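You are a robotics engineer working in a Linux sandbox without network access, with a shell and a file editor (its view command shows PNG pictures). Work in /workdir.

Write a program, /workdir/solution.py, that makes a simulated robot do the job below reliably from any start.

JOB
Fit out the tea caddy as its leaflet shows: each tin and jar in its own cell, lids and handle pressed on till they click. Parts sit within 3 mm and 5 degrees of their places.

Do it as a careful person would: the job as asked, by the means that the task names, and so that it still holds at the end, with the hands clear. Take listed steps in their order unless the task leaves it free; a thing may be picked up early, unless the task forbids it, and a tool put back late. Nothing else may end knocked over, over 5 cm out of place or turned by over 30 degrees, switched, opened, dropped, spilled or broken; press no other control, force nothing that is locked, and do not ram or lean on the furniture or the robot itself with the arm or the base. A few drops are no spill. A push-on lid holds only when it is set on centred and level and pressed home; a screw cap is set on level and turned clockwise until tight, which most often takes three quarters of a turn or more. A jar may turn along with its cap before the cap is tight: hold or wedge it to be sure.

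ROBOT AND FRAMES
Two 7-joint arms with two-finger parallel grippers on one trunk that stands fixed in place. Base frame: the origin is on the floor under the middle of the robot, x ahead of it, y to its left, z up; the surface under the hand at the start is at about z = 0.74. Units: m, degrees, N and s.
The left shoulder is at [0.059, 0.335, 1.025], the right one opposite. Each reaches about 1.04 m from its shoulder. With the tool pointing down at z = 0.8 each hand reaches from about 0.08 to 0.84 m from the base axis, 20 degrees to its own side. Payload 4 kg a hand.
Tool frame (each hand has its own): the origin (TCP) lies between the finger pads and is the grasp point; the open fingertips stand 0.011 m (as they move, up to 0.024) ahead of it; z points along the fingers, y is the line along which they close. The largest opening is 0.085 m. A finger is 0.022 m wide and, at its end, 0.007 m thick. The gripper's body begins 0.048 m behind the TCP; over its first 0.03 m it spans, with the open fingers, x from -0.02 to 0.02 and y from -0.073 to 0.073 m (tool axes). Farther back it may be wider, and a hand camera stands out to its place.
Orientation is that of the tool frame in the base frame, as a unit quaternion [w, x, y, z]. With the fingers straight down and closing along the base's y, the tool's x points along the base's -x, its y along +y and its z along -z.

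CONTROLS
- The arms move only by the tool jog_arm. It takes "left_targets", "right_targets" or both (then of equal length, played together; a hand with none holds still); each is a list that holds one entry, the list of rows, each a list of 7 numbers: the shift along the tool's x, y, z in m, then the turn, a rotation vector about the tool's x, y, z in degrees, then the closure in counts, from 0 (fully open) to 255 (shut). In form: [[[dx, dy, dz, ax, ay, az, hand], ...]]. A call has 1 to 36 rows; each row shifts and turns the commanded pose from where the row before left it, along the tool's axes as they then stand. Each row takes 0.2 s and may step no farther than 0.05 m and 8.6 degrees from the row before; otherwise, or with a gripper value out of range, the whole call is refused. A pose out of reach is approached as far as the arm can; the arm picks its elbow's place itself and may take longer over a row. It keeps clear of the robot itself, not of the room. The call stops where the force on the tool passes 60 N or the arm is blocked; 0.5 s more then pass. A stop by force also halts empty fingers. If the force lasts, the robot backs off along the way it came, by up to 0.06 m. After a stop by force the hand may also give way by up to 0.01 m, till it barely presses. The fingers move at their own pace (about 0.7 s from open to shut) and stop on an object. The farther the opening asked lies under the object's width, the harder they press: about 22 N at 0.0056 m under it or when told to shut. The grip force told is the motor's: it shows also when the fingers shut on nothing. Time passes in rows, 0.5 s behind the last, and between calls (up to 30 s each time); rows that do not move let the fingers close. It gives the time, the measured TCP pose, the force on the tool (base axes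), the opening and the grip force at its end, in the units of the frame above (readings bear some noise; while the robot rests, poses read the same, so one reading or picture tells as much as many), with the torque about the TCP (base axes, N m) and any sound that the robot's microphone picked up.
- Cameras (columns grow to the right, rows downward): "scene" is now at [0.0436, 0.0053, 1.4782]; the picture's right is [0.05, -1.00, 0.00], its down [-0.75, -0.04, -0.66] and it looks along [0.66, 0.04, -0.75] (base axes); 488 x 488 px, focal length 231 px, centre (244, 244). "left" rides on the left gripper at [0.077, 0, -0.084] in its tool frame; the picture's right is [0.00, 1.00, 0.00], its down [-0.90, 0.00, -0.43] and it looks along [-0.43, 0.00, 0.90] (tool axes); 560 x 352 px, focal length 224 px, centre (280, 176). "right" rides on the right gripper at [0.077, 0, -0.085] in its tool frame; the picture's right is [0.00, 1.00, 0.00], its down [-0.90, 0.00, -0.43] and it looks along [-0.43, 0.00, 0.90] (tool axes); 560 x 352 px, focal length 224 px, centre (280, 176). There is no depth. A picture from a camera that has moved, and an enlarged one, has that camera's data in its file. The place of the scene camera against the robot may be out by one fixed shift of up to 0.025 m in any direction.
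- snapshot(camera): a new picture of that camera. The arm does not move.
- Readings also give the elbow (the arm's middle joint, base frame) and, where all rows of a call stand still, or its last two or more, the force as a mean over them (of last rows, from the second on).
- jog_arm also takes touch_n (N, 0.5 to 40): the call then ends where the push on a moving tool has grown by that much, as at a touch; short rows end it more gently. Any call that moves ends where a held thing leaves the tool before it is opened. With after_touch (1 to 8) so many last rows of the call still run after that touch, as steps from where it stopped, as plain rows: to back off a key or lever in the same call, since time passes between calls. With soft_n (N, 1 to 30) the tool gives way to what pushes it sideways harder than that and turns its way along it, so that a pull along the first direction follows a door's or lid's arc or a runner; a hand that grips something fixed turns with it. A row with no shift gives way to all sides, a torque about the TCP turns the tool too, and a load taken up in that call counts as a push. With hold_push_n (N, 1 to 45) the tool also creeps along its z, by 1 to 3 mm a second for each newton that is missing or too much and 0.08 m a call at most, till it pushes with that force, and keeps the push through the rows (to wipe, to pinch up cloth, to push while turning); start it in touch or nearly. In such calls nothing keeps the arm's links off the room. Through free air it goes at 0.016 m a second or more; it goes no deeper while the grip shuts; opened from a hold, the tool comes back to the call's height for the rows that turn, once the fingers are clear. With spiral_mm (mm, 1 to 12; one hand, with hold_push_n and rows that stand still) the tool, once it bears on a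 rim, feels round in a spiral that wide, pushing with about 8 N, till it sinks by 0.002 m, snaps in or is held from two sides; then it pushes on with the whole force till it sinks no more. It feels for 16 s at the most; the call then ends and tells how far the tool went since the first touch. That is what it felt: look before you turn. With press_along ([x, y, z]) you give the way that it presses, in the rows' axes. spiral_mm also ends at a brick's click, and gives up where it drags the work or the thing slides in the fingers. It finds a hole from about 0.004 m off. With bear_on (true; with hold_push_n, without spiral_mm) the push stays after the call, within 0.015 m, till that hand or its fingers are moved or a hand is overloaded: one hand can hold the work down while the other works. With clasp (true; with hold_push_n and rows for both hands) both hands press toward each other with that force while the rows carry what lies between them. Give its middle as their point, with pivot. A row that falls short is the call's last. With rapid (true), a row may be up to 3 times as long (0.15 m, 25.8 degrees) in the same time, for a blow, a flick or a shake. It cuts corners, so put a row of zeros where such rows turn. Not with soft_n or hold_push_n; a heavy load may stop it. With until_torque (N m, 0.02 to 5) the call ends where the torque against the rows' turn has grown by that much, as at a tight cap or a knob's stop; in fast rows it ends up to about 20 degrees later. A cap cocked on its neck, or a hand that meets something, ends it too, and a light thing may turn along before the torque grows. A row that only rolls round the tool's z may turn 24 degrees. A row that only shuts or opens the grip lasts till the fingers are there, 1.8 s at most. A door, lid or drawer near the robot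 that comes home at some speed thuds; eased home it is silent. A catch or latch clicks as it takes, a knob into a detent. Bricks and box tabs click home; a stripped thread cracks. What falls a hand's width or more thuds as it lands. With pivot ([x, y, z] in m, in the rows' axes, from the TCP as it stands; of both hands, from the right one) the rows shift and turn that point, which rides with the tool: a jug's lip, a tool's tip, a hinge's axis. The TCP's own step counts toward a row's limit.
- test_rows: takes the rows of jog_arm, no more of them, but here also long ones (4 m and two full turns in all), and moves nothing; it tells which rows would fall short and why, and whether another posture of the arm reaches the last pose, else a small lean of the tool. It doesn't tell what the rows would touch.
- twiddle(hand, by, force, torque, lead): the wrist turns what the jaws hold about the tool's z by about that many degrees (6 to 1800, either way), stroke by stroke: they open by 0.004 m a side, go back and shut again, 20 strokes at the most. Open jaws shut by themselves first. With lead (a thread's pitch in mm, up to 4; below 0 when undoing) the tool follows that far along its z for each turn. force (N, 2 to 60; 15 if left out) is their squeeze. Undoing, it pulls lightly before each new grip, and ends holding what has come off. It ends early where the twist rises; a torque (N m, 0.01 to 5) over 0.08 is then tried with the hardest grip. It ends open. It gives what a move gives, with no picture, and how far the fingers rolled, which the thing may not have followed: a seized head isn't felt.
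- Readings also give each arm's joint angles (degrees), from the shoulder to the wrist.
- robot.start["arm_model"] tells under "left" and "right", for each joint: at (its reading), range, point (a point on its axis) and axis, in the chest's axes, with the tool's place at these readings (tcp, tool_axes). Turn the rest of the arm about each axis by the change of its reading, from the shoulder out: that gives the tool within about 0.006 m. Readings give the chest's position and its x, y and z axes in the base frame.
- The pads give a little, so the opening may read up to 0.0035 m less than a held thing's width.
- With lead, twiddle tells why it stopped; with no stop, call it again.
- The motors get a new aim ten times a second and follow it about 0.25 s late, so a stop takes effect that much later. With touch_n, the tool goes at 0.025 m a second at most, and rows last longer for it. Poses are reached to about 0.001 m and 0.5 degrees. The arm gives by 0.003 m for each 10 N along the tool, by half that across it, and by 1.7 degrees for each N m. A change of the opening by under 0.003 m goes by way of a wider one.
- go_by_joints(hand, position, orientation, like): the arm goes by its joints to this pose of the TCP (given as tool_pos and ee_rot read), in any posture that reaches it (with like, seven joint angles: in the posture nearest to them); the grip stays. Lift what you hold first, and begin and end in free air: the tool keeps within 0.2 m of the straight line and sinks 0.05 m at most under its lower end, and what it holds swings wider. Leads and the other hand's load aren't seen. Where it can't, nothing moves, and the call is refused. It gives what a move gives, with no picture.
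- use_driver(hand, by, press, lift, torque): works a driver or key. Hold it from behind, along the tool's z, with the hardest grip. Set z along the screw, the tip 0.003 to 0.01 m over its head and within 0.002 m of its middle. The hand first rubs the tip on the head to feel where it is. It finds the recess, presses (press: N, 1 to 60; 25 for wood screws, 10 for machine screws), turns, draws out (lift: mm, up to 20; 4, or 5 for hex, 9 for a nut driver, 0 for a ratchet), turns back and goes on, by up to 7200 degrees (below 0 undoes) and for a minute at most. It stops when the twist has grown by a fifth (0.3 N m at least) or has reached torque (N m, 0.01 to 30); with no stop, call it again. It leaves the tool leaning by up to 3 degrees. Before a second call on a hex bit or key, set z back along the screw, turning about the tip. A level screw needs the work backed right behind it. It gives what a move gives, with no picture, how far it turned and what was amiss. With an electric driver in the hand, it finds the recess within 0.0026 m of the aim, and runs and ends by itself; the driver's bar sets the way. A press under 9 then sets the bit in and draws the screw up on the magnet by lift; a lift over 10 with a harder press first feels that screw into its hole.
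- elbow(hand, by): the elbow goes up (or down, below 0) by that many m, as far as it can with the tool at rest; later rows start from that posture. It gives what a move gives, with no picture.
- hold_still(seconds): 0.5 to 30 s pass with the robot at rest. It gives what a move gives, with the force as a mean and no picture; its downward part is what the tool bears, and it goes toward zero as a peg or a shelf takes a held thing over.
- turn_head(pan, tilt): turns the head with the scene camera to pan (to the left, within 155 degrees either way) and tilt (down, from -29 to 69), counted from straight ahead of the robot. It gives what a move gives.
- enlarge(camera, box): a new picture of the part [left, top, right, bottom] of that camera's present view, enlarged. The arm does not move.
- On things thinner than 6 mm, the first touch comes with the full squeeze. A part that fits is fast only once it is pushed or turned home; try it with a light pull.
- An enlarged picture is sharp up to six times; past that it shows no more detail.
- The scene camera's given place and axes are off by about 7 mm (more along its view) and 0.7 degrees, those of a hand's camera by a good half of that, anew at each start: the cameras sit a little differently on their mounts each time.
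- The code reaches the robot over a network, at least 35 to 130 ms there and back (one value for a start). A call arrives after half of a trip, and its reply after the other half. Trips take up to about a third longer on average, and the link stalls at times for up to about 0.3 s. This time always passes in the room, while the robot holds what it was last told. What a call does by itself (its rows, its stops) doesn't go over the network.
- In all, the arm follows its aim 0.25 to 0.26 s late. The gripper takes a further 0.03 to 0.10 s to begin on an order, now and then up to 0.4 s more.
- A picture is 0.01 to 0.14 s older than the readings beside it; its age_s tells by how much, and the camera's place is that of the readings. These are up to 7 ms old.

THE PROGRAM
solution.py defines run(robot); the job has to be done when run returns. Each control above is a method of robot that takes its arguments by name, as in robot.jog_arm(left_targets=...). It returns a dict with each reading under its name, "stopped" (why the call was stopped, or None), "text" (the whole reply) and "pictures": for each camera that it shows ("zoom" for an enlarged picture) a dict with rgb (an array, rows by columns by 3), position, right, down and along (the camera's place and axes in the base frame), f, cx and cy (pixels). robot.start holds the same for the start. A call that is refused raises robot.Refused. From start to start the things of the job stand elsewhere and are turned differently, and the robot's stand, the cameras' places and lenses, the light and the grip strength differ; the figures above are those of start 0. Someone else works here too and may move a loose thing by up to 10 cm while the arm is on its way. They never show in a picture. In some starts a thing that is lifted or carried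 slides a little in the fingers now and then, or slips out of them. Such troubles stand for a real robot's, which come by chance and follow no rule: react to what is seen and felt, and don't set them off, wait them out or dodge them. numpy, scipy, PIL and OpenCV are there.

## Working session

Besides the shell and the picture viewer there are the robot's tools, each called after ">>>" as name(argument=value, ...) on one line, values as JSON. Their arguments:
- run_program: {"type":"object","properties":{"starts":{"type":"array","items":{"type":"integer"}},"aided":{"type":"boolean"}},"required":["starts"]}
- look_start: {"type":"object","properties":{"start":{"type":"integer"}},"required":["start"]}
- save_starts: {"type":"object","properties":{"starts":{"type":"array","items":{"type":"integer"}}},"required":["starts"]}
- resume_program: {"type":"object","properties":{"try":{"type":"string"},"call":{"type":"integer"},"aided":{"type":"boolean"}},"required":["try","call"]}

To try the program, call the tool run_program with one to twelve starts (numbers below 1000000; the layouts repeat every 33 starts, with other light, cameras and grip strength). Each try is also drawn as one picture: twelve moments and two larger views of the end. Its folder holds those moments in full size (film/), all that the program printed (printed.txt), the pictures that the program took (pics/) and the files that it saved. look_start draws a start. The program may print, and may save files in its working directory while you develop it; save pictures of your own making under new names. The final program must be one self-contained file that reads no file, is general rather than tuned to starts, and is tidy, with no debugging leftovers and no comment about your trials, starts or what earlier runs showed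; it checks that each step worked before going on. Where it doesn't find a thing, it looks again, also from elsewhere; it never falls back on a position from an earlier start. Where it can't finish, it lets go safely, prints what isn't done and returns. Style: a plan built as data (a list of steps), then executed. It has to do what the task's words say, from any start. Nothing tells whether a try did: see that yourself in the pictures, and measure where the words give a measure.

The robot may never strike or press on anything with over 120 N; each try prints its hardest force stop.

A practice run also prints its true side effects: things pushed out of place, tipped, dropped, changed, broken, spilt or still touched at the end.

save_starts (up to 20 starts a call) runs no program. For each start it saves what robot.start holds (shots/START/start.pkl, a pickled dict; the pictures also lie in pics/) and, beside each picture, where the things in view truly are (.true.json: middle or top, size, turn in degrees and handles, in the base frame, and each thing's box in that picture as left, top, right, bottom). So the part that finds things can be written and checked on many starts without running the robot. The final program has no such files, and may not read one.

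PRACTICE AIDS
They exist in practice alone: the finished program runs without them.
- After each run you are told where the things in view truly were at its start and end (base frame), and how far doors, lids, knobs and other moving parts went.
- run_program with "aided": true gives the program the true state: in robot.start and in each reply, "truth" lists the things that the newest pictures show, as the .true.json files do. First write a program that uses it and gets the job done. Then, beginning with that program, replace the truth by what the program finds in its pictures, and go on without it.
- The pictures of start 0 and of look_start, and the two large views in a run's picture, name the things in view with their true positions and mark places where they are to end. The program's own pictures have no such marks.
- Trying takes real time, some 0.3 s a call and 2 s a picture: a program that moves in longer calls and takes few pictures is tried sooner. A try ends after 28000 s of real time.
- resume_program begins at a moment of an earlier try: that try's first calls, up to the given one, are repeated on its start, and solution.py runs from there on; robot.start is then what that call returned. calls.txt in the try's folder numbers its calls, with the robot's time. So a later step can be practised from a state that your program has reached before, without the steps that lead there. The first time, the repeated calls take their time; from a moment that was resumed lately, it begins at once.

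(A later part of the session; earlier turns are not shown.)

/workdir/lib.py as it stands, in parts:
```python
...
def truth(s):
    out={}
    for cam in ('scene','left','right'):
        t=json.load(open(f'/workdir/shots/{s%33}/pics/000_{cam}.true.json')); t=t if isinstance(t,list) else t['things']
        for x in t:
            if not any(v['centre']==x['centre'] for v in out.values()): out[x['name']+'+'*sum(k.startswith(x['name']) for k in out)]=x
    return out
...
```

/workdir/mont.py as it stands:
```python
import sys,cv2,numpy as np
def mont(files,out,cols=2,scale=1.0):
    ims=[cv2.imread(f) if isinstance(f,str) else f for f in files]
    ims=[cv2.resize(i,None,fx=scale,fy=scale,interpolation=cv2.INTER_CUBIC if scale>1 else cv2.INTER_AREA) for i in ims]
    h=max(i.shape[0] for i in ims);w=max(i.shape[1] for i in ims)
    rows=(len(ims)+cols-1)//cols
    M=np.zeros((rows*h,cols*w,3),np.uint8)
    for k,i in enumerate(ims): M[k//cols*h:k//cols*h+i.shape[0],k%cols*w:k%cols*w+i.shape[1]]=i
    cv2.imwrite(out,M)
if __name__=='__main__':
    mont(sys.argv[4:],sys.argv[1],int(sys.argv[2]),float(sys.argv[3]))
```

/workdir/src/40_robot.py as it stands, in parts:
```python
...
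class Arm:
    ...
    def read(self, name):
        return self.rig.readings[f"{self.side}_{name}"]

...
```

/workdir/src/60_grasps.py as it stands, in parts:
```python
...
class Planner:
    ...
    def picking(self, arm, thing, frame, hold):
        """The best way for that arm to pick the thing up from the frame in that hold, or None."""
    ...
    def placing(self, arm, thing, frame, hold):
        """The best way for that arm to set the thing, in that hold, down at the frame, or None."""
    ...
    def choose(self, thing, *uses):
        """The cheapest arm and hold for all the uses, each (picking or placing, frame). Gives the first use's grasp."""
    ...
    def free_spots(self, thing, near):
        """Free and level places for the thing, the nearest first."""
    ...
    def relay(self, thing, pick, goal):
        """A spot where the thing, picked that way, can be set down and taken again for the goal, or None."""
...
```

```bash
cd /workdir; cat src/40_robot.py src/50_world.py
```

```text
# ---------------------------------------------------------------- the robot

UPPER_ARM, FOREARM, WRIST = 0.4208, 0.3144, 0.3095
FULL_OPENING = 0.085
ROWS_PER_CALL = 36


class Trouble(Exception):
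    """A step did not go as planned and has to be tried afresh."""


def finger_tip(opening):
    """How far the fingertips stand ahead of the TCP."""
    return np.sqrt(0.057 ** 2 - (opening / 2 - 0.0055) ** 2) - 0.0324


@lru_cache(maxsize=None)
def gripper(opening):
    """The hand with its camera and wrist, in the tool frame."""
    half, tip = opening / 2, finger_tip(opening)

    def link(start, end, half_width, radius):
        along = np.subtract(end, start)
        solid = Solids.box((-half_width, -radius, -radius / 2), (half_width, radius, norm(along) + radius / 2))
        return solid.moved(pose((0, *start), turn(x=-np.degrees(np.arctan2(*along)))))

    knuckle = (0.057 + 0.13 * half, -0.055 - 0.63 * half)
    finger = (Solids.box((-0.011, half, tip), (0.011, half + 0.007, tip - 0.0375))
              + Solids.box((-0.0075, half + 0.007, tip - 0.004), (0.0075, half + 0.014, tip - 0.04))
              + Solids.box((-0.0135, half + 0.004, tip - 0.037), (0.0135, half + 0.03, tip - 0.053))
              + link((half + 0.026, tip - 0.046), knuckle, 0.016, 0.007)
              + link(knuckle, (0.031, -0.085), 0.012, 0.007)
              + link((half + 0.007, tip - 0.04), (0.013, -0.077), 0.0195, 0.005))
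    return (finger + finger.moved(upright((0, 0, 0), 180))
            + Solids.box((-0.02, -0.022, -0.048), (0.02, 0.022, -0.078))
            + Solids.box((-0.03, -0.042, -0.074), (0.03, 0.042, -0.098))
            + Solids.box((-0.058, -0.019, -0.078), (-0.03, 0.019, -0.116))
            + Solids.box((0.061, -0.013, -0.087), (0.097, 0.013, -0.11))
            + Solids.box((0.035, -0.045, -0.134), (0.082, 0.045, -0.163))
            + Solids.rod((0, 0, -0.09), (0, 0, -0.15), 0.038)
            + Solids.rod((0, 0, -0.15), (0, 0, -WRIST - 0.045), 0.046))


class Arm:
    def __init__(self, rig, side):
        self.rig, self.side = rig, side
        self.sign = 1 if side == "left" else -1
        self.shoulder = np.add(rig.readings["chest position"], rig.readings["arm_model"][side]["point"][1])
        self.aim, self.closure = self.pose, 0
        self.camera = Camera(side, rig.readings["pictures"][side], self.pose, (0.005,) * 3 + (0.5,) * 3)
        self.held, self.hold = None, None
        self.rest = pose((0.36, 0.48 * self.sign, 1.07), tool_axes(60 * self.sign))

    def read(self, name):
        return self.rig.readings[f"{self.side}_{name}"]

    @property
    def pose(self):
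        return pose(self.read("tool_pos"), Rotation.from_quat(np.roll(self.read("ee_rot"), -1)).as_matrix())

    @property
    def solids(self):
        wrist, elbow = apply(self.pose, -WRIST * UP), self.read("elbow")
        return (gripper(round(float(self.read("grip_width")), 3)).moved(self.pose)
                + Solids.rod(self.shoulder, elbow, 0.055) + Solids.rod(elbow, wrist, 0.055))

    def hand(self):
        """The gripper as it stands, with its load, in the tool frame."""
        fingers = gripper(round(float(self.read("grip_width")), 3))
        return fingers + self.held.kind.solids.moved(self.hold) if self.held else fingers

    def joints(self, frame):
        """The joint angles for a pose with the elbow straight up, signed as for the right arm."""
        wrist = apply(frame, -WRIST * UP) - self.shoulder
        span = np.clip(norm(wrist), UPPER_ARM - FOREARM + 1e-6, UPPER_ARM + FOREARM - 1e-6)
        rise = np.degrees(np.arcsin(unit(wrist)[2]))
        at_shoulder, at_wrist = (np.degrees(np.arccos((span ** 2 + a ** 2 - b ** 2) / (2 * span * a)))
                                 for a, b in ((UPPER_ARM, FOREARM), (FOREARM, UPPER_ARM)))
        forearm = turn(z=bearing(wrist)) @ turn(y=90 - rise + at_wrist)
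        hand = forearm.T @ frame[:3, :3]
        roll, bend = -bearing(hand[:, 2]), np.degrees(np.arccos(np.clip(hand[2, 2], -1, 1)))
        return np.array([bearing(wrist), 90 - rise - at_shoulder, 0, at_shoulder + at_wrist, roll, bend, bearing(hand[2])])

    def reaches(self, frame):
        azimuth, _, _, elbow, roll, bend, twist = self.joints(frame)
        return (22 < elbow < 130 and abs(roll) < 95 and 20 < bend < 108 and abs(twist) < 145
                and -70 < azimuth * self.sign < 40)

    def strain(self, frame):
        """A cost that grows toward the limits of reach."""
        _, _, _, elbow, roll, bend, twist = self.joints(frame)
        return (twist / 135) ** 4 + (roll / 90) ** 4 + ((bend - 64) / 42) ** 8 + ((elbow - 76) / 52) ** 8

    def drawn_in(self, frame, pull=0.0):
        """The pose drawn toward the shoulder by that much, or by the nearest length that leaves it in reach."""
        inward = unit((self.shoulder - frame[:3, 3]) * [1, 1, 0])
        frames = [shifted(frame, inward * (pull + more / 100)) for more in sorted(range(-20, 31), key=abs)]
        return next(filter(self.reaches, frames), frames[0])

    def viewpoint(self, target, twist, pitch, distance):
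        """A pose from which the camera looks at the target."""
        axes = tool_axes(bearing(target - self.shoulder) + twist, pitch)
        return self.drawn_in(pose(target - axes @ apply(self.camera.mount, UP * distance), axes))

    def way_to(self, goal, step, start=None):
        """Poses on the straight way from the present aim to the goal, turning the way the wrist allows."""
        start = self.aim if start is None else start
        (heading, tilt), (end_heading, end_tilt) = heading_and_swing(start), heading_and_swing(goal)
        sweep = wrap(end_heading - heading)
        here, there = self.joints(start), self.joints(goal)
        twist = -self.sign * self.read("joint angles")[6]
        winding = (there[0] + there[6]) - (here[0] + twist + wrap(here[6] - twist))
        sweep += 360 * np.round((winding - sweep) / 360)
        count = max(norm(goal[:3, 3] - start[:3, 3]) / step, (abs(sweep) + norm(end_tilt - tilt)) / 8)
        return [pose(start[:3, 3] + share * (goal - start)[:3, 3],
                     turn(*(tilt + share * (end_tilt - tilt))) @ tool_axes(heading + share * sweep))
                for share in np.linspace(0, 1, int(count) + 2)]

    def targets(self, way):
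        steps = (inv(a) @ b for a, b in zip(way, way[1:]))
        rows = [[*step[:3, 3].tolist(), *turn_vector(step).tolist(), self.closure] for step in steps]
        return {f"{self.side}_targets": [rows]}

    def follow(self, way, **options):
        """Goes along the poses. Tells whether a touch ended the way, and keeps track of the commanded pose."""
        for first in range(0, len(way) - 1, ROWS_PER_CALL):
            part = way[first:first + ROWS_PER_CALL + 1]
            reply = self.rig.call("jog_arm", **self.targets(part), **options)
            stop, self.aim = reply["stopped"] or "", self.pose
            if any("out of reach" in key for key in reply):
                raise Trouble(f"the {self.side} arm fell short")
            if "touch_n" in options and "row's line" in stop:
                start, along = part[0][:3, 3], unit((part[-1] - part[0])[:3, 3])
                self.aim = pose(start + along * ((self.pose[:3, 3] - start) @ along), part[-1][:3, :3])
                return True
            if stop:
                raise Trouble(f"the {self.side} arm was stopped: {stop}")
            if "hold_push_n" not in options:
                self.aim = part[-1]
        return False

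    def move(self, goal, step=0.04):
        """A move through free air. What is left of the way shows how far the tracked aim is off."""
        self.follow(self.way_to(goal, step))
        self.aim = pose(goal[:3, 3] + 0.4 * (self.pose - goal)[:3, 3],
                        turn(*0.4 * turn_vector(self.pose @ inv(goal))) @ goal[:3, :3])

    def feel(self, goal, force, step=0.004):
        return self.follow(self.way_to(goal, step), touch_n=force)

    def cross(self, goal):
        """A long move, by the joints where rows would run into a joint's limit."""
        way = self.way_to(goal, 0.045)
        trial = self.rig.call("test_rows", **self.targets(way[:-1:len(way) // ROWS_PER_CALL + 1] + [goal]))
        if any("fall short" in key for key in trial):
            like = self.joints(goal) * np.where(np.arange(7) % 2, 1, -self.sign)
            self.rig.call("go_by_joints", hand=self.side, position=goal[:3, 3].tolist(), like=like.tolist(),
                          orientation=np.roll(Rotation.from_matrix(goal[:3, :3]).as_quat(), 1).tolist())
            self.aim = self.pose
        self.move(goal, 0.045)

    def grip(self, opening):
        self.closure = int(np.interp(opening, [0, 0.0185, 0.049, 0.0686, FULL_OPENING], [255, 200, 110, 50, 0]))
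        self.follow([self.aim, self.aim])


class Rig:
    """The robot with its latest readings."""

    def __init__(self, robot):
        self.robot, self.readings, self.sounds = robot, dict(robot.start), []
        self.arms = self.left, self.right = Arm(self, "left"), Arm(self, "right")
        self.head = Camera("scene", self.readings["pictures"]["scene"], pose(), (0.02,) * 3 + (0.8,) * 3)

    def call(self, control, **arguments):
        try:
            reply = getattr(self.robot, control)(**arguments)
        except self.robot.Refused as refusal:
            raise Trouble(f"{control} was refused: {refusal}")
        self.readings.update(reply)
        if reply.get("heard"):
            self.sounds.append(str(reply["heard"]))
        for arm in self.arms:
            if arm.held:
                arm.held.frame = arm.pose @ arm.hold
        return reply

    def look(self, arm, points, margin=0.01):
        """A picture by that arm's camera, or by the head's, enlarged to the points."""
        camera, carrier = (arm.camera, arm.pose) if arm else (self.head, pose())
        box = camera.box_round(apply(inv(carrier), points), margin)
        reply = self.call("enlarge", camera=camera.name, box=box) if box else self.call("snapshot", camera=camera.name)
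        return Picture(*reply["pictures"].values(), camera, join(arm.solids for arm in self.arms))


# ---------------------------------------------------------------- the world

CADDY_VIEWS = [(-110, -10, 0.31, 0.05), (-40, 15, 0.36, -0.1), (35, 0, 0.24, 0.08), (115, -10, 0.33, -0.06)]
SEARCH_SPOTS = [(0.5, 0.3), (0.8, 0.33), (0.72, 0.05), (0.52, 0.05)]
SEARCH_VIEWS = [[(-60, 10, 0.33), (-20, 35, 0.33), (20, 30, 0.33), (60, 10, 0.33)],
                [(70, 0, 0.28), (40, 25, 0.28), (-40, 25, 0.28), (-70, 0, 0.28)]]


def best_fitting(name, kind, frames, pictures, count):
    """Of the first frames, the one where that kind fits the pictures best, or None where none fits."""
    guesses = [Thing(name, kind, frame) for frame in itertools.islice(frames, count)]
    for guess in guesses:
        nudge(guess, pictures, slides(0.009, 0.003, (-2, 0, 2)), 0.003)
        fit([guess], pictures, STANDING)
    supports = [support(guess, pictures) for guess in guesses]
    return guesses[np.argmax(supports)] if max(supports, default=0) > 0.45 else None


def tray_colours(frame, pictures, others=Solids()):
    points = apply(frame, grid((-0.1, -0.12, TRAY_FLOOR), (0.1, 0.12, TRAY_FLOOR), 0.01))
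    return np.vstack([picture.colours(picture.project(points))[picture.shows(points, others)] for picture in pictures])


def pale(colours):
    return colours[:, 2] > 0.66 * colours[:, 0]


class World:
    """Where everything is, as far as the robot has seen it."""

    def __init__(self, rig):
        self.rig, self.caddy, self.trays = rig, None, []
        self.ground = Solids.box((0.15, -1, TABLE - 0.1), (1.3, 1, TABLE)).only([0])
        self.fixtures = Solids()
        self.loose, self.seated, self.lost = [], [], []

    def solids(self, *but):
        things = [self.caddy] + self.loose + self.seated + [arm.held for arm in self.rig.arms]
        return join([self.fixtures] + [thing.solids for thing in things if thing and thing not in but])

    def floor(self, point):
        inside = any(np.all(np.abs(apply(inv(tray.frame), point)[:2]) < TRAY_HALF) for tray in self.trays)
        return TABLE + TRAY_FLOOR * inside

    # ---- going about

    def travel(self, arm, goal):
        """Takes the hand and its load up, across over everything, and down to the goal."""
        other = self.rig.left if arm is self.rig.right else self.rig.right
        room, hand = self.solids(arm.held) + other.solids, arm.hand()
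        margin = min(0.02, *(0.8 * hand.moved(end).gap(room, 0.03) for end in (arm.aim, goal)))
        lowest = TABLE + TIN.height + 0.02 - min(hand.moved(pose(rotation=end[:3, :3])).wire[:, 2].min() for end in (arm.aim, goal))
        if norm((goal - arm.aim)[:2, 3]) < 0.06:
            lowest = TABLE
        for rise, pull in itertools.product((0, 0.03, 0.06, 0.1, 0.15, 0.2), (0, 0.08)):
            level = max(lowest, min(arm.aim[2, 3], goal[2, 3]) + rise, max(arm.aim[2, 3], goal[2, 3]) - 0.15 * (rise == 0))
            up, over = (arm.drawn_in(shifted(end, UP * max(0, level - end[2, 3])), pull) for end in (arm.aim, goal))
            way = arm.way_to(up, 0.03) + arm.way_to(over, 0.03, up) + list(spread(over, goal, 0.03))
            if all(hand.moved(frame).gap(room, margin) >= margin for frame in way):
                arm.move(up)
                arm.cross(over)
                return arm.move(goal)
        raise Trouble(f"no free way for the {arm.side} hand")

    def park(self, *arms):
        for arm in arms or self.rig.arms:
            if norm(arm.aim[:3, 3] - arm.rest[:3, 3]) > 0.02:
                self.travel(arm, arm.rest)

    def overview(self):
        """The table in six enlarged pictures by the head's camera."""
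        self.park()
        return [self.rig.look(None, [*grid((x - 0.17, y - 0.2, TABLE), (x + 0.17, y + 0.2, TABLE), 0.1), (x + 0.17, y, z)], 0.02)
                for x, z in ((0.44, 0.85), (0.78, 1.02)) for y in (-0.36, 0.04, 0.44)]

    def view(self, arm, target, twist, pitch, distance, points, margin):
        """A picture of the target by that hand, as a list that is empty where the view is not to be had."""
        frame = arm.viewpoint(target, twist, pitch, distance)
        if not arm.reaches(frame) or arm.hand().moved(frame).gap(self.solids(arm.held), 0.03) < 0.03:
            return []
        self.travel(arm, frame)
        return [self.rig.look(arm, points, margin)]

    # ---- the first survey

    def survey(self):
        """Corrects the cameras on the caddy, and finds everything."""
        self.caddy, self.fixtures, self.loose = None, Solids(), []
        scene = self.overview()
        frame = next(matches(CADDY, scene, (0.3, -0.3), (0.8, 0.45), TABLE, range(0, 180, 4), 0.008), None)
        if frame is None:
            raise Trouble("the caddy is not in sight")
        self.caddy = Thing("caddy", CADDY, frame)
        self.find_fixtures(scene)
        seen = {arm: self.calibrate_hand(arm) for arm in (self.rig.right, self.rig.left)}
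        if calibrate(self.rig.head, self.caddy, scene, KNOWN) < 0.6:
            raise Trouble("the head's camera does not show the caddy where the hand's does")
        self.find_fixtures(scene)
        self.find_front(scene + seen[self.rig.left] + seen[self.rig.right])
        for pictures in (scene, *seen.values()):
            self.balance_white(pictures)
        self.lost = [Thing(name, kind, None) for name, (kind, _) in COLOURS.items() for _ in range(4 if kind is LID else 1)]
        self.search(scene)

    def calibrate_hand(self, arm):
        pictures, middle = [], self.caddy.middle
        for twist, pitch, distance, aside in CADDY_VIEWS:
            target = middle + turn(z=bearing(middle - arm.shoulder) + twist) @ (0, aside, 0)
            pictures += self.view(arm, target, twist, pitch, distance, self.caddy.solids.wire, 0.04)
        self.park(arm)
        if len(pictures) < 3 or calibrate(arm.camera, self.caddy, pictures, STANDING) < 0.6:
            raise Trouble(f"the {arm.side} hand's pictures do not agree on the caddy")
        return pictures

    def find_fixtures(self, scene):
        """The leaflet, the trays, and the rack in which the handle and the dividers stand."""
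        frames = matches(LEAFLET, scene, (0.75, -0.3), (1.05, 0.5), TABLE, (-2, 0, 2), 0.005)
        leaflet = best_fitting("leaflet", LEAFLET, frames, scene, 6)
        frames = matches(TRAY, scene, (0.35, -0.5), (0.85, 0.7), TABLE, range(-6, 7, 3), 0.008)
        frames = [frame for frame in itertools.islice(frames, 80) if pale(tray_colours(frame, scene)).mean() > 0.5]
        self.trays = [best_fitting("tray", TRAY, (frame for frame in frames if side * (frame[1, 3] - leaflet.middle[1]) > 0), scene, 3)
                      for side in (-1, 1) if leaflet]
        if not leaflet or not all(self.trays):
            raise Trouble("the leaflet or a tray is not in sight")
        frames = [next(matches(HANDLE, scene, tray.middle - 0.125, tray.middle + 0.125, TABLE + TRAY_FLOOR, (87, 90, 93), 0.004),
                       tray.frame) for tray in self.trays]
        handle = best_fitting("handle", HANDLE, frames, scene, 2)
        if not handle:
            raise Trouble("the handle is not in sight")
        self.loose = [handle] + [Thing(name, kind, handle.frame @ place) for name, kind, place in RACK_PLACES]
        far, left = leaflet.frame[0, 3] + 0.06, max(tray.middle[1] for tray in self.trays) + TRAY_HALF[1] + 0.1
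        fence = Solids.box((far, -1, TABLE), (far + 0.1, 1, 1.6)) + Solids.box((0, left, TABLE), (far, left + 0.1, 1.6))
        self.fixtures = join([leaflet.solids, RACK.moved(handle.frame), fence.only([0, 1])] + [tray.solids for tray in self.trays])
        floor = Solids.box((*TRAY_HALF, TRAY_FLOOR), (*np.negative(TRAY_HALF), 0)).only([0])
        self.ground = join([self.ground.only([0])] + [floor.moved(tray.frame) for tray in self.trays])

    def find_front(self, pictures):
        """Turns the caddy's frame so that the side with the brass plate is its front."""
        plate = grid((-0.04, -0.0653, 0.014), (0.04, -0.0653, 0.03), 0.004)
        beside = plate * (0.5, 1, 1) + np.sign(plate + 1e-4) * (0.065, 0, 0)
        frames, shines = [self.caddy.frame @ upright((0, 0, 0), yaw) for yaw in (0, 180)], []
        for frame in frames:
            shine, weight = 0.03 * 0.33, 0.03
            for picture in pictures:
                facing = unit(picture.eye - apply(frame, plate.mean(0))) @ -frame[:3, 1]
                patches = [points[picture.shows(points, own=self.caddy.solids)] for points in (apply(frame, plate), apply(frame, beside))]
                if facing > 0.12 and min(map(len, patches)) > len(plate) / 2:
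                    on, off = (np.median(picture.colours(picture.project(points))[:, 1]) + 5 for points in patches)
                    shine, weight = shine + facing ** 2 * np.log(on / off), weight + facing ** 2
            shines.append(shine / weight)
        self.shines = shines
        if abs(shines[0] - shines[1]) < 0.12:
            raise Trouble("the caddy's front could not be told from its back")
        self.caddy.frame = frames[np.argmax(shines)]

    def balance_white(self, pictures):
        seen = np.vstack([tray_colours(tray.frame, pictures, self.solids()) for tray in self.trays])
        pictures[0].camera.white = np.median(seen[pale(seen)], 0) if pale(seen).sum() > 30 else self.rig.head.white

    # ---- finding and measuring

    def detect(self, pictures, sure):
        """Looks in the pictures for the round things that are lost, the tall ones first as they hide others."""
        for kinds in ((TIN, JAR), (LID,)):
            guesses = [guess for kind in kinds if any(thing.kind is kind for thing in self.lost)
                       for guess in itertools.islice(self.guesses(kind, pictures), 36)]
            ratings = {guess: self.rate(guess, pictures) for guess in guesses}
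            while True:
                pairs = [(ratings[guess].get(thing.name, 0), guess, thing) for guess in guesses for thing in self.lost]
                pairs = [(rating, guess, thing) for rating, guess, thing in pairs
                         if all(rating > ratings[guess].get(other.name, 0) + 0.04 for other in self.lost if other.name != thing.name)]
                rating, best, thing = max(pairs, key=lambda pair: pair[0], default=(0, None, None))
                if rating < sure:
                    break
                thing.frame, thing.rating = best.frame, rating
                self.lost.remove(thing)
                self.loose.append(thing)
                ratings.update({guess: self.rate(guess, pictures) for guess in guesses if norm(guess.middle - best.middle) < 0.16})

    def guesses(self, kind, pictures):
        """Free places in sight where a round thing of that kind may stand."""
        others = self.solids()
        for frame in itertools.islice(matches(kind, pictures, (0.25, -0.62), (1.0, 0.62), TABLE + 0.002, [0], 0.004), 200):
            guess = Thing("", kind, upright((*frame[:2, 3], self.floor(frame[:3, 3]))))
            if guess.solids.gap(others, 0.001) > -0.01 and sights_of(guess, pictures, others):
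                nudge(guess, pictures, slides(0.01, 0.002), 0.002, others)
                yield guess

    def rate(self, guess, pictures):
        """Fits a round thing to the pictures. Tells for each name how well shape and colour suit it."""
        others = self.solids()
        if guess.solids.gap(others, 0.001) < -0.006:
            return {}
        fit([guess], pictures, STANDING, FINE[:3], others)
        shape, seen = support(guess, pictures, others), side_colours(guess, pictures, others)
        return {name: shape + 0.06 - 1.3 * colour_miss(seen, colour) for name, (kind, colour) in COLOURS.items() if kind is guess.kind}

    def search(self, scene=None):
        """Finds what is lost: with the head's camera, then with the hands' from other sides."""
        scene = scene or self.overview()
        for _ in range(2):
            self.detect(scene, 0.64)
        for views, arm in itertools.product(SEARCH_VIEWS, (self.rig.right, self.rig.left)):
            if self.lost:
                self.park()
                spots = [np.array([x, y * arm.sign, TABLE + 0.03]) for x, y in SEARCH_SPOTS]
                self.detect([picture for spot, view in zip(spots, views) for picture in self.view(arm, spot, *view, [spot], 1)], 0.56)

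    def measure(self, thing, pictures, reach=0.012, doubt=STANDING):
        """Corrects the thing's place by the pictures. Tells whether they show it near its known place."""
        contents = self.seated if thing is self.caddy else []
        others, guesses = self.solids(thing), [replace(thing), replace(thing)]
        yaws = [0] if thing.kind.bands else range(-4, 5, 2)
        nudge(guesses[1], pictures, slides(reach, 0.002, yaws), 0.002, others)
        for guess in guesses:
            fit([guess], pictures, doubt, others=others)
        supports = [support(guess, pictures, others) for guess in guesses]
        best = guesses[int(supports[1] > supports[0] + 0.03)]
        thing.rating = max(supports)
        if max(supports) < 0.45:
            return False
        change = best.frame @ inv(thing.frame)
        for moved in [thing] + contents:
            moved.frame = change @ moved.frame
        return True
```

```bash
cd /workdir; cat src/60_grasps.py dev/rec.py lib.py t10.py
```

```text
# ---------------------------------------------------------------- choosing grasps

PAD_POINT = 0.006       # how far behind the fingertips a thing is meant to be pinched
LEAST_GAP = 0.002       # between the hand and what it is not to touch


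@dataclass
class Handling:
    """How a kind of part is gripped and set in."""
    width: float        # the opening that the gripper reads on it
    opening: float      # the opening for picking it up
    holds: list         # (cost, the part's frame in the tool frame), the cheapest first
    turns: range        # turns about its axis that leave it the same
    entry: float        # how high over its seat it meets the opening
    force: float        # the push that seats it
    clicks: bool = False


def holds(width, spots, pitches, rolls=(0,)):
    """Holds at the spots (cost, x, z), with the fingers leaning by each pitch and roll."""
    found = []
    for (cost, x, z), pitch, roll in itertools.product(spots, pitches, rolls):
        tool = pose((x, 0, z(pitch)), tool_axes(0, pitch, roll)) @ pose(UP * (PAD_POINT - finger_tip(width)))
        found.append((cost + (pitch / 25) ** 2 + 0.3 * (pitch < 0) + (roll / 15) ** 2, inv(tool)))
    return sorted(found, key=lambda pair: pair[0])


def tips_at(height):
    """The height of the pinch, for each pitch, at which the fingers' lowest corner is at that height."""
    return lambda pitch: height + PAD_POINT * np.cos(np.radians(pitch)) + 0.011 * abs(np.sin(np.radians(pitch)))


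ROUND, HALF_TURN, PITCHES = range(0, 360, 15), range(0, 360, 180), (0, 12, -12, 24, -24, 36, -36, 48)
HANDLING = {
    SHORT_DIVIDER: Handling(0.0045, 0.022, holds(0.0045, [(0, 0, tips_at(0.021))], PITCHES), HALF_TURN, 0.032, 7),
    LONG_DIVIDER: Handling(0.0045, 0.018, holds(0.0045, [(abs(x) * 20, x, tips_at(0.021)) for x in (0, -0.0295, 0.0295)],
                                                PITCHES + (56, 62)), HALF_TURN, 0.04, 7),
    TIN: Handling(0.0483, 0.063, holds(0.0483, [(0, 0, tips_at(0.051))], PITCHES), ROUND, 0.04, 5),
    JAR: Handling(0.0425, 0.057, holds(0.0425, [(0, 0, tips_at(0.0575))], PITCHES), ROUND, 0.04, 5),
    LID: Handling(0.0503, 0.065, holds(0.0503, [(0, 0, tips_at(0.003))], PITCHES), ROUND, 0.011, 14, True),
    HANDLE: Handling(0.0196, 0.04, holds(0.0196, [(0, 0, lambda pitch: HANDLE_BAR - 0.004)], (0, 12, -12), (0, 10, -10, 20, -20)),
                     HALF_TURN, HANDLE_PIN, 25, True),
}


@dataclass
class Grasp:
    cost: float
    arm: Arm
    hold: np.ndarray    # the thing's frame in the tool frame
    tool: np.ndarray    # the tool's pose
    exit: tuple = ()    # the shifts by which a picked thing is drawn out


def cheapest(grasps):
    return min(filter(None, grasps), key=lambda grasp: grasp.cost, default=None)


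def backed(tool, length):
    return tool @ pose(-UP * length)


class Planner:
    def __init__(self, world):
        self.world, self.arms = world, world.rig.arms

    def judge(self, options, thing):
        """The cheapest of the options, each a grasp with the (solids, poses) that have to be free for it."""
        room, best = self.world.solids(thing), None
        for grasp, needs in sorted(options, key=lambda option: option[0].cost):
            if best and grasp.cost > best.cost:
                break
            gap = 0.012
            for solids, frame in ((solids, frame) for solids, frames in needs for frame in frames):
                gap = solids.moved(frame).gap(room, gap)
                if gap < LEAST_GAP or solids.moved(frame).gap(self.world.ground, LEAST_GAP) < LEAST_GAP:
                    break
            else:
                best = cheapest([best, replace(grasp, cost=grasp.cost + (0.012 - gap) ** 2 * 4e4)])
        return best

    def picking(self, arm, thing, frame, hold):
        """The best way for that arm to pick the thing up from the frame in that hold, or None."""
        handling, options = HANDLING[thing.kind], []
        pinch = pose(UP * (finger_tip(handling.width) - PAD_POINT))
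        tight = thing.kind is LONG_DIVIDER
        for yaw, twist in itertools.product(handling.turns, (0, 9, -9, 12, -12) if tight else (0,)):
            level = frame @ upright((0, 0, 0), yaw) @ inv(hold) @ pinch
            tool = pose(level[:3, 3], turn(z=twist) @ level[:3, :3]) @ inv(pinch)
            aside = [(UP * 0.024, UP * 0.024 + side * tool[:3, 1], UP * 0.05 + 1.5 * side * tool[:3, 1]) for side in (-0.04, 0.04)]
            for exit in [(UP * 0.03, UP * 0.06)] + aside * tight:
                way_in, way_out = [backed(tool, length) for length in (0, 0.02, 0.04)], [shifted(tool, shift) for shift in exit]
                if all(map(arm.reaches, (tool, way_in[-1], way_out[-1]))):
                    needs = [(gripper(handling.opening), way_in), (gripper(handling.width), way_out)]
                    options.append((Grasp(arm.strain(tool) + (twist / 8) ** 2 + len(exit) / 2, arm, hold, tool, exit), needs))
        return self.judge(options, thing)

    def placing(self, arm, thing, frame, hold):
        """The best way for that arm to set the thing, in that hold, down at the frame, or None."""
        handling, options = HANDLING[thing.kind], []
        for yaw in handling.turns:
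            tool = frame @ upright((0, 0, 0), yaw) @ inv(hold)
            way = [shifted(tool, UP * height) for height in (0, 0.015, 0.03, handling.entry + 0.02)]
            if arm.reaches(way[0]) and arm.reaches(way[-1]):
                options.append((Grasp(arm.strain(tool), arm, hold, tool), [(gripper(handling.width + 0.007), way)]))
        return self.judge(options, thing)

    def choose(self, thing, *uses):
        """The cheapest arm and hold for all the uses, each (picking or placing, frame). Gives the first use's grasp."""
        best = None
        for (cost, hold), arm in itertools.product(HANDLING[thing.kind].holds, self.arms):
            if best and cost + 1 > best.cost:
                break
            grasps = list(itertools.takewhile(bool, (use(arm, thing, frame, hold) for use, frame in uses)))
            if len(grasps) == len(uses):
                best = cheapest([best, replace(grasps[0], cost=cost + sum(grasp.cost for grasp in grasps))])
        return best

    def free_spots(self, thing, near):
        """Free and level places for the thing, the nearest first."""
        room, points = self.world.solids(thing), grid((0.33, -0.42, 0), (0.74, 0.56, 0), 0.04)
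        for point in points[np.argsort(norm((points - near)[:, :2], axis=1))]:
            for yaw in [0] if thing.kind.bands else range(0, 180, 30):
                frame = upright(point + UP * self.world.floor(point), yaw)
                if thing.kind.solids.moved(frame).gap(room, 0.025) >= 0.025:
                    yield frame

    def relay(self, thing, pick, goal):
        """A spot where the thing, picked that way, can be set down and taken again for the goal, or None."""
        place = self.choose(thing, (self.placing, goal))
        for spot in self.free_spots(thing, (thing.middle + goal[:3, 3]) / 2) if place else ():
            down = self.placing(pick.arm, thing, spot, pick.hold)
            up = down and self.picking(place.arm, thing, spot, place.hold)
            if up and down.cost + up.cost < 4:
                return spot

# ---- development wrapper
import pickle, time as _time, os as _os
LOG=open('log.txt','w')
def log(*a): print(*a,file=LOG,flush=True)
class Recorder:
    def __init__(s,robot):
        s.robot=robot; s.start=robot.start; s.Refused=robot.Refused; s.n=0; s.f=open('calls.pkl','wb'); s.dump('start',{},robot.start)
    def dump(s,name,kw,r):
        if isinstance(r,dict):
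            r=dict(r); r['pictures']={k:{a:b for a,b in v.items() if a!='rgb'} for k,v in (r.get('pictures') or {}).items()}
        pickle.dump((s.n,name,kw,r),s.f); s.f.flush()
    def __getattr__(s,name):
        def f(**kw):
            s.n+=1
            try: r=getattr(s.robot,name)(**kw)
            except s.Refused as e:
                s.dump(name,kw,str(e)); log(s.n,name,'REFUSED',e); raise
            s.dump(name,kw,r); describe(s.n,name,kw,r); return r
        return f
def describe(n,name,kw,r):
    side='left' if 'left_targets' in kw else 'right' if 'right_targets' in kw else kw.get('hand')
    extra={k:str(v)[:150] for k,v in r.items() if not k.startswith(('left_','right_','chest','head','time_s','text','pictures','truth','left joints','right joints','stopped','stops')) and v}
    opt={k:v for k,v in kw.items() if k in('touch_n','hold_push_n','camera','soft_n')}
    if name=='test_rows':
        if any('short' in k for k in extra): log(n,name,extra)
    elif side: log(n,r.get('time_s'),name[:3],side[0],len(kw.get(side+'_targets',[[]])[0]),opt or '',r[side+'_tool_pos'],'F',r[side+'_force'],'w',r[side+'_grip_width'],(r['stopped'] or '')[28:70],extra or '')
    else: log(n,name,opt,extra or '')
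_run=run
def run(robot): _run(Recorder(robot))
"""offline access to the source parts and to recorded runs"""
import glob,pickle,os,json,sys
_src=''.join(open(f).read() for f in sorted(glob.glob('/workdir/src/*.py')))
open('/tmp/_lib_src.py','w').write(_src)
exec(compile(_src,'/tmp/_lib_src.py','exec'))
from mont import mont
np.set_printoptions(precision=4,suppress=True,linewidth=170)
def rundir(r): return r if os.path.isdir(str(r)) else glob.glob(f'/workdir/runs/{int(r):03d}_*')[0]
def calls(r):
    d=rundir(r); f=open(d+'/calls.pkl','rb'); out=[]
    while True:
        try: out.append(pickle.load(f))
        except EOFError: return out
@lru_cache(None)
def picfiles(d):
    ns=[n for n,name,kw,r in calls(d)[1:] if isinstance(r,dict) and r['pictures']]
    fs=sorted((f for f in glob.glob(d+'/pics/*.png') if not os.path.basename(f).startswith('000_')),key=lambda f:int(os.path.basename(f).split('_')[0]))
    if len(fs)!=len(ns): print('picture count mismatch',len(fs),len(ns))
    return dict(zip(ns,fs))
def with_rgb(d,n,r):
    r=dict(r); r['pictures']={k:dict(v,rgb=cv2.imread(picfiles(d)[n] if n else f'{d}/pics/000_{k}.png')[:,:,::-1].copy()) for k,v in r['pictures'].items()}; return r
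class Done(BaseException): pass
class Replay:
    class Refused(Exception): pass
    def __init__(s,r,stop=None):
        s.d=rundir(r); s.c=calls(r); s.n=0; s.stop=stop; s.start=with_rgb(s.d,0,s.c[0][3])
    def __getattr__(s,name):
        def f(**kw):
            s.n+=1
            if s.n>=len(s.c) or (s.stop and s.n>s.stop): raise Done('end')
            n,nm,k,r=s.c[s.n]
            if nm!=name and {nm,name}!={'snapshot','enlarge'}: raise Done(f'diverged at {n}: {nm} vs {name}')
            if isinstance(r,str): raise s.Refused(r)
            return with_rgb(s.d,n,r)
        return f
def pictures(r):
    """rig and {call: Picture}"""
    rp=Replay(r); rig=Rig(rp); P={}
    for n,name,kw,rep in rp.c[1:]:
        if isinstance(rep,str): continue
        rig.readings.update(rep)
        if name in('snapshot','enlarge'):
            cam={'left':rig.left.camera,'right':rig.right.camera,'scene':rig.head}[kw['camera']]
            P[n]=Picture(*with_rgb(rp.d,n,rep)['pictures'].values(),cam,join(a.solids for a in rig.arms)); P[n].tool={a.side:a.pose for a in rig.arms}; P[n].n=n
    return rig,P
def draw(p,things=(),scale=1,others=Solids(),gamma=1,arms=False,label=None,dots=True):
    im=np.uint8((p.rgb[:,:,::-1]/255)**gamma*255); im=cv2.resize(im,None,fx=scale,fy=scale,interpolation=cv2.INTER_CUBIC)
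    def dot(u,c):
        u=np.rint((u+.5)*scale-.5).astype(int)
        if 0<=u[0]<im.shape[1] and 0<=u[1]<im.shape[0]: im[u[1]:u[1]+1+(scale>1.5),u[0]:u[0]+1+(scale>1.5)]=c
    for t in things:
        pts,_=t.kind.edges(apply(inv(t.frame),p.eye)); W=apply(t.frame,pts); W=W[p.shows(W,others+join([Solids()]+[o.solids for o in things if o is not t]),t.solids)]
        for u in p.project(W): dot(u,(0,255,0))
        if label and len(W): cv2.putText(im,t.name[:7],tuple(int(x) for x in p.project(t.middle)*scale),0,.4,(255,0,255))
    if arms:
        W=p.arms.wire; W=W[apply(inv(p.frame),W)[:,2]>.01]
        for u in p.project(W): dot(u,(255,255,0))
    cv2.putText(im,str(getattr(p,'n','')),(3,16),0,.55,(255,255,0),1)
    return im

def rectify(p,o,ex,ey,w,h,res,gamma=.7):
    xs=(np.arange(int(w/res))+.5)*res-w/2; ys=(np.arange(int(h/res))+.5)*res-h/2
    X=np.array(o)+xs[None,:,None]*np.array(ex)-ys[:,None,None]*np.array(ey)
    u=p.project(X).astype(np.float32)
    return np.uint8((cv2.remap(p.rgb,u[...,0],u[...,1],cv2.INTER_CUBIC)[:,:,::-1].clip(0,255)/255)**gamma*255).copy()

def truth(s):
    out={}
    for cam in ('scene','left','right'):
        t=json.load(open(f'/workdir/shots/{s%33}/pics/000_{cam}.true.json')); t=t if isinstance(t,list) else t['things']
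        for x in t:
            if not any(v['centre']==x['centre'] for v in out.values()): out[x['name']+'+'*sum(k.startswith(x['name']) for k in out)]=x
    return out
def survey13(s):
    rig,P=pictures(f'runs/013_start{s}'); f,a,b=pickle.load(open('/tmp/cal13.pkl','rb'))[s]
    rig.left.camera.correction=a; rig.head.correction=b
    return rig,P,Thing('caddy',CADDY,f),[P[n] for n in range(5,11)]
from lib import *
import time
rig,_=pictures('runs/013_start7')
def kind_of(k): return JAR if 'jar' in k else LID if 'lid' in k else TIN
def true_world(s):
    T=truth(s); w=World(rig); v=T['long divider']['centre']; c=T['tea caddy']
    w.caddy=Thing('caddy',CADDY,upright([*c['centre'][:2],.74],c['yaw']))
    h=Thing('handle',HANDLE,upright([v[0]+.041,v[1],.745],90)); w.trays=[Thing('t',TRAY,upright([v[0]-.061,v[1]+d,.74])) for d in (0,-.63)]
    leaf=Thing('l',LEAFLET,upright([v[0]+.214,v[1]-.316,.74])); far,left=v[0]+.274,v[1]+.246
    fence = Solids.box((far, -1, TABLE), (far + 0.1, 1, 1.6)) + Solids.box((0, left, TABLE), (far, left + 0.1, 1.6))
    w.fixtures=join([leaf.solids,RACK.moved(h.frame),fence.only([0,1])]+[t.solids for t in w.trays])
    w.loose=[h]+[Thing(n,k,h.frame@p) for n,k,p in RACK_PLACES]
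    for k,x in T.items():
        if 'jar' in k or 'tin' in k: w.loose.append(Thing('lid' if 'lid' in k else k[:-4],kind_of(k),upright([*x['centre'][:2],x['foot_top_z'][0]])))
    return w
X=[-.0885,-.0295,.0295,.0885]
PL=[('short divider',upright((x,0,.01),90)) for x in (-.059,0,.059)]+[('long divider',upright((0,0,.01)))]+[(n,upright((x,.0295,.01))) for n,x in zip(('black tea','green tea','mint tea','lemon tea'),X)]+[('lid',upright((x,.0295,.082))) for x in X]+[(n,upright((x,-.0295,.01))) for n,x in zip(('coffee','cocoa','sugar','honey'),X)]+[('handle',upright((0,0,.023)))]
def desc(g):
    t=inv(g.hold); return f"{g.arm.side[0].upper()}{np.degrees(np.arcsin(t[0,2])):.0f}"
if __name__=='__main__':
  for s in map(int,sys.argv[1:]):
    w=true_world(s); pl=Planner(w); out=[]; t0=time.time()
    for n,p in PL[:int(os.environ.get('N',99))]:
        goal=w.caddy.frame@p; c=[t for t in w.loose if t.name==n]
        if not c: w.seated.append(Thing(n,LID,goal)); continue
        for t in c:
            g=pl.choose(t,(pl.picking,t.frame),(pl.placing,goal))
            if g: out.append(desc(g)+(f'/{g.cost:.0f}' if g.cost>6 else '')); break
        else:
            t=c[0]; g=pl.choose(t,(pl.picking,t.frame)); q=pl.choose(t,(pl.placing,goal)); sp=g and pl.relay(t,g,goal)
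            out.append(f"[{n[:3]} {g and desc(g)}>{q and desc(q)}{sp[:2,3].round(2) if sp is not None else ' NOSPOT'}{round(bearing(sp[:,0])) if sp is not None else ''}]")
        if n=='long divider' and g: out.append(f'(tw{bearing(g.tool[:,1]):.0f} x{inv(g.hold)[0,3]:.2f} e{len(g.exit)})')
        w.loose.remove(t); t.frame=goal; w.seated.append(t)
    print(s,' '.join(out),round(time.time()-t0),flush=True)
```

View /workdir/start0/pics/000_scene.png

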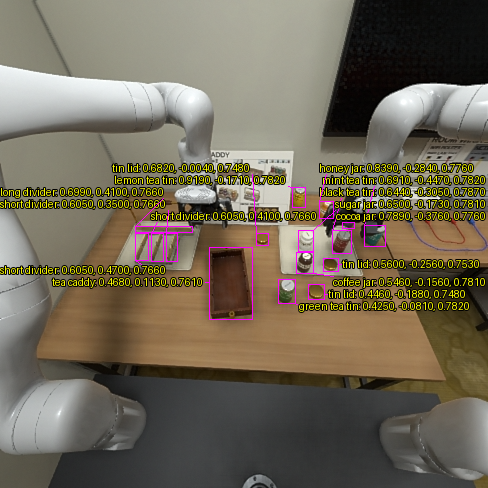

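```bash
cd /workdir; cat exp/ins.py; ls runs | tail -30; python -c "
from lib import *
for k,v in truth(0).items(): print(k,v)
" | cut -c1-330
```

```text
def insert(L,T,rim):
    L.move(shifted(T,UP*(rim+.004)),0.01)
    st=L.move(shifted(T,UP*(rim-.007)),0.0015,touch_n=2)
    for k in range(3):
        if L.pose[2,3]<T[2,3]+rim-.005: break
        pts=[np.array([np.cos(a),np.sin(a),0])*r for a,r in zip(np.arange(1,25)*np.pi/3.5,np.linspace(.0006,.002,24))]
        pts=[np.zeros(3)]+pts+[np.zeros(3)]; Rm=L.aim[:3,:3]
        r=L.jog([[*(Rm.T@(b-a)),0,0,0,255] for a,b in zip(pts,pts[1:])],hold_push_n=2,press_along=[float(x) for x in Rm.T@-UP]); L.aim=L.pose; L.rep(T,'wiggled')
    else: return False
    g=L.aim.copy(); g[2,3]=T[2,3]-.003
    L.move(g,0.004,touch_n=6); return True
002_start1
004_start0
005_start0
006_start0
007_start0
008_start0
009_start0
010_start0
011_start0
012_start0
013_start1
013_start13
013_start16
013_start20
013_start22
013_start26
013_start29
013_start3
013_start30
013_start4
013_start7
013_start9
tea caddy {'name': 'tea caddy', 'centre': [0.468, 0.113, 0.761], 'size': [0.278, 0.131, 0.042], 'yaw': -170.0, 'tilt': 0, 'foot_top_z': [0.74, 0.782], 'box': [209, 247, 252, 319]}
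short divider {'name': 'short divider', 'centre': [0.605, 0.47, 0.766], 'size': [0.12, 0.005, 0.04], 'yaw': 0.0, 'tilt': 0, 'foot_top_z': [0.746, 0.786], 'box': [135, 233, 148, 260]}
short divider+ {'name': 'short divider', 'centre': [0.605, 0.41, 0.766], 'size': [0.12, 0.005, 0.04], 'yaw': 0.0, 'tilt': 0, 'foot_top_z': [0.746, 0.786], 'box': [151, 233, 163, 261]}
short divider++ {'name': 'short divider', 'centre': [0.605, 0.35, 0.766], 'size': [0.12, 0.005, 0.04], 'yaw': 0.0, 'tilt': 0, 'foot_top_z': [0.746, 0.786], 'box': [166, 233, 177, 261]}
long divider {'name': 'long divider', 'centre': [0.699, 0.41, 0.766], 'size': [0.238, 0.005, 0.04], 'yaw': -90.0, 'tilt': 0, 'foot_top_z': [0.746, 0.786], 'box': [135, 226, 192, 232]}
black tea tin {'name': 'black tea tin', 'centre': [0.644, -0.305, 0.787], 'size': [0.049, 0.049, 0.084], 'yaw': -26.0, 'tilt': 0, 'foot_top_z': [0.745, 0.829], 'box': [332, 230, 351, 253]}
green tea tin {'name': 'green tea tin', 'centre': [0.425, -0.081, 0.782], 'size': [0.049, 0.049, 0.084], 'yaw': -51.0, 'tilt': 0, 'foot_top_z': [0.74, 0.824], 'box': [278, 279, 295, 303]}
mint tea tin {'name': 'mint tea tin', 'centre': [0.691, -0.447, 0.782], 'size': [0.049, 0.049, 0.084], 'yaw': 108.0, 'tilt': 0, 'foot_top_z': [0.74, 0.824], 'box': [364, 225, 385, 246]}
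lemon tea tin {'name': 'lemon tea tin', 'centre': [0.919, -0.171, 0.782], 'size': [0.049, 0.049, 0.084], 'yaw': 112.0, 'tilt': 0, 'foot_top_z': [0.74, 0.824], 'box': [292, 187, 305, 207]}
coffee jar {'name': 'coffee jar', 'centre': [0.546, -0.156, 0.781], 'size': [0.049, 0.049, 0.072], 'yaw': 118.0, 'tilt': 0, 'foot_top_z': [0.745, 0.817], 'box': [296, 252, 313, 273]}
cocoa jar {'name': 'cocoa jar', 'centre': [0.789, -0.376, 0.776], 'size': [0.049, 0.049, 0.072], 'yaw': 76.0, 'tilt': 0, 'foot_top_z': [0.74, 0.812], 'box': [342, 222, 354, 228]}
sugar jar {'name': 'sugar jar', 'centre': [0.65, -0.173, 0.781], 'size': [0.049, 0.049, 0.072], 'yaw': 21.0, 'tilt': 0, 'foot_top_z': [0.745, 0.817], 'box': [298, 230, 313, 251]}
honey jar {'name': 'honey jar', 'centre': [0.839, -0.284, 0.776], 'size': [0.049, 0.049, 0.072], 'yaw': -118.0, 'tilt': 0, 'foot_top_z': [0.74, 0.812], 'box': [319, 201, 333, 218]}
tin lid {'name': 'tin lid', 'centre': [0.446, -0.188, 0.748], 'size': [0.051, 0.051, 0.016], 'yaw': -102.0, 'tilt': 0, 'foot_top_z': [0.74, 0.756], 'box': [308, 284, 324, 299]}
tin lid+ {'name': 'tin lid', 'centre': [0.682, -0.004, 0.748], 'size': [0.051, 0.051, 0.016], 'yaw': 134.0, 'tilt': 0, 'foot_top_z': [0.74, 0.756], 'box': [256, 233, 268, 245]}
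tin lid++ {'name': 'tin lid', 'centre': [0.56, -0.256, 0.753], 'size': [0.051, 0.051, 0.016], 'yaw': 90.0, 'tilt': 0, 'foot_top_z': [0.745, 0.761], 'box': [323, 258, 338, 271]}
```

```bash
cd /workdir; python - <<'E'
import re
s=open('src/60_grasps.py').read()
i=s.index('    def relay(')
s=s[:i]+'''    def relay(self, thing, pick, goal):
        """A spot where the thing, picked that way, can be set down and taken again for the goal, or None."""
        place, near, found = self.choose(thing, (self.placing, goal)), (2 * thing.middle + goal[:3, 3]) / 3, []
        for spot in self.free_spots(thing, near) if place else ():
            detour = 10 * norm((spot[:3, 3] - near)[:2])
            if found and (len(found) > 20 or detour + 2 > min(cost for cost, _ in found)):
                break
            down = self.placing(pick.arm, thing, spot, pick.hold)
            up = down and self.picking(place.arm, thing, spot, place.hold)
            if up:
                found.append((down.cost + up.cost + detour, spot))
        return min(found, key=lambda pair: pair[0], default=(0, None))[1]
'''
open('src/60_grasps.py','w').write(s)
E
(N=4 python t10.py $(seq 0 2 32) > /tmp/a.txt &  N=4 python t10.py $(seq 1 2 31) > /tmp/b.txt; wait); sort -n /tmp/a.txt /tmp/b.txt | cut -c1-100
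```

```text
0 L0 L0 L0 [lon L56>L0[0.65 0.06]60] (tw-9 x-0.02 e3) 3
1 L0 L0 L0 [lon L56>L0[ 0.41 -0.1 ]30] (tw-9 x-0.02 e3) 4
2 L0 L0 L0 [lon L56>L0[ 0.37 -0.22]30] (tw-9 x-0.02 e3) 3
3 L0 L0 L0 [lon L56>L0 NOSPOT] (tw-9 x-0.02 e3) 3
4 L0 L0 L0 [lon L56>L0[0.61 0.02]30] (tw-9 x-0.02 e3) 3
5 L0 L0 L0 [lon L56>L0[ 0.37 -0.22]30] (tw-9 x-0.02 e3) 3
6 L0 L0 L0 [lon L56>L0[ 0.37 -0.1 ]30] (tw-9 x-0.02 e3) 3
7 L0 L0 L0 [lon L56>L0 NOSPOT] (tw-9 x-0.02 e3) 3
8 L0 L0 L0 [lon L56>L0[ 0.37 -0.14]30] (tw-9 x-0.02 e3) 3
9 L0 L0 L0 [lon L56>L0[0.69 0.02]30] (tw-9 x-0.02 e3) 2
10 L0 L0 L0 [lon L56>L0[ 0.41 -0.3 ]60] (tw-9 x-0.02 e3) 3
11 L0 L0 L0 [lon L56>L0[ 0.37 -0.1 ]30] (tw-9 x-0.02 e3) 3
12 L0 L0 L0 [lon L56>L0[ 0.41 -0.06]30] (tw-9 x-0.02 e3) 3
13 L0 L0 L0 [lon L56>L0[ 0.37 -0.1 ]30] (tw-9 x-0.02 e3) 3
14 L0 L0 L0 [lon L56>L0[ 0.33 -0.3 ]30] (tw-9 x-0.02 e3) 3
15 L0 L0 L0 [lon L56>L0[ 0.41 -0.26]60] (tw-9 x-0.02 e3) 4
16 L0 L0 L0 [lon L56>L0[ 0.41 -0.06]30] (tw-9 x-0.02 e3) 3
17 L0 L0 L0 [lon L56>L0[ 0.33 -0.22]30] (tw-9 x-0.02 e3) 3
18 L0 L0 L0 [lon L56>L0[ 0.33 -0.14]30] (tw-9 x-0.02 e3) 3
19 L0 L0 L0 [lon L56>L0[ 0.45 -0.06]30] (tw-9 x-0.02 e3) 3
20 L0 L0 L0 [lon L56>L0[ 0.37 -0.18]30] (tw-9 x-0.02 e3) 3
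21 L0 L0 L0 [lon L56>L0[ 0.41 -0.06]30] (tw-9 x-0.02 e3) 3
22 L0 L0 L0 [lon L56>L0[0.45 0.02]30] (tw-9 x-0.02 e3) 3
23 L0 L0 L0 [lon L56>L0 NOSPOT] (tw-9 x-0.02 e3) 3
24 L0 L0 L0 [lon L56>L0[ 0.33 -0.26]60] (tw-9 x-0.02 e3) 3
25 L0 L0 L0 [lon L56>L0 NOSPOT] (tw-9 x-0.02 e3) 3
26 L0 L0 L0 [lon L56>L0[ 0.33 -0.26]60] (tw-9 x-0.02 e3) 3
27 L0 L0 L0 [lon L56>L0[ 0.37 -0.18]30] (tw-9 x-0.02 e3) 3
28 L0 L0 L0 [lon L56>L0 NOSPOT] (tw-9 x-0.02 e3) 3
29 L0 L0 L0 [lon L56>L0[ 0.37 -0.1 ]30] (tw-9 x-0.02 e3) 3
30 L0 L0 L0 [lon L56>L0[ 0.33 -0.3 ]30] (tw-9 x-0.02 e3) 3
31 L0 L0 L0 [lon L56>L0[ 0.37 -0.14]30] (tw-9 x-0.02 e3) 3
32 L0 L0 L0 [lon L56>L0[ 0.37 -0.14]30] (tw-9 x-0.02 e3) 3
```

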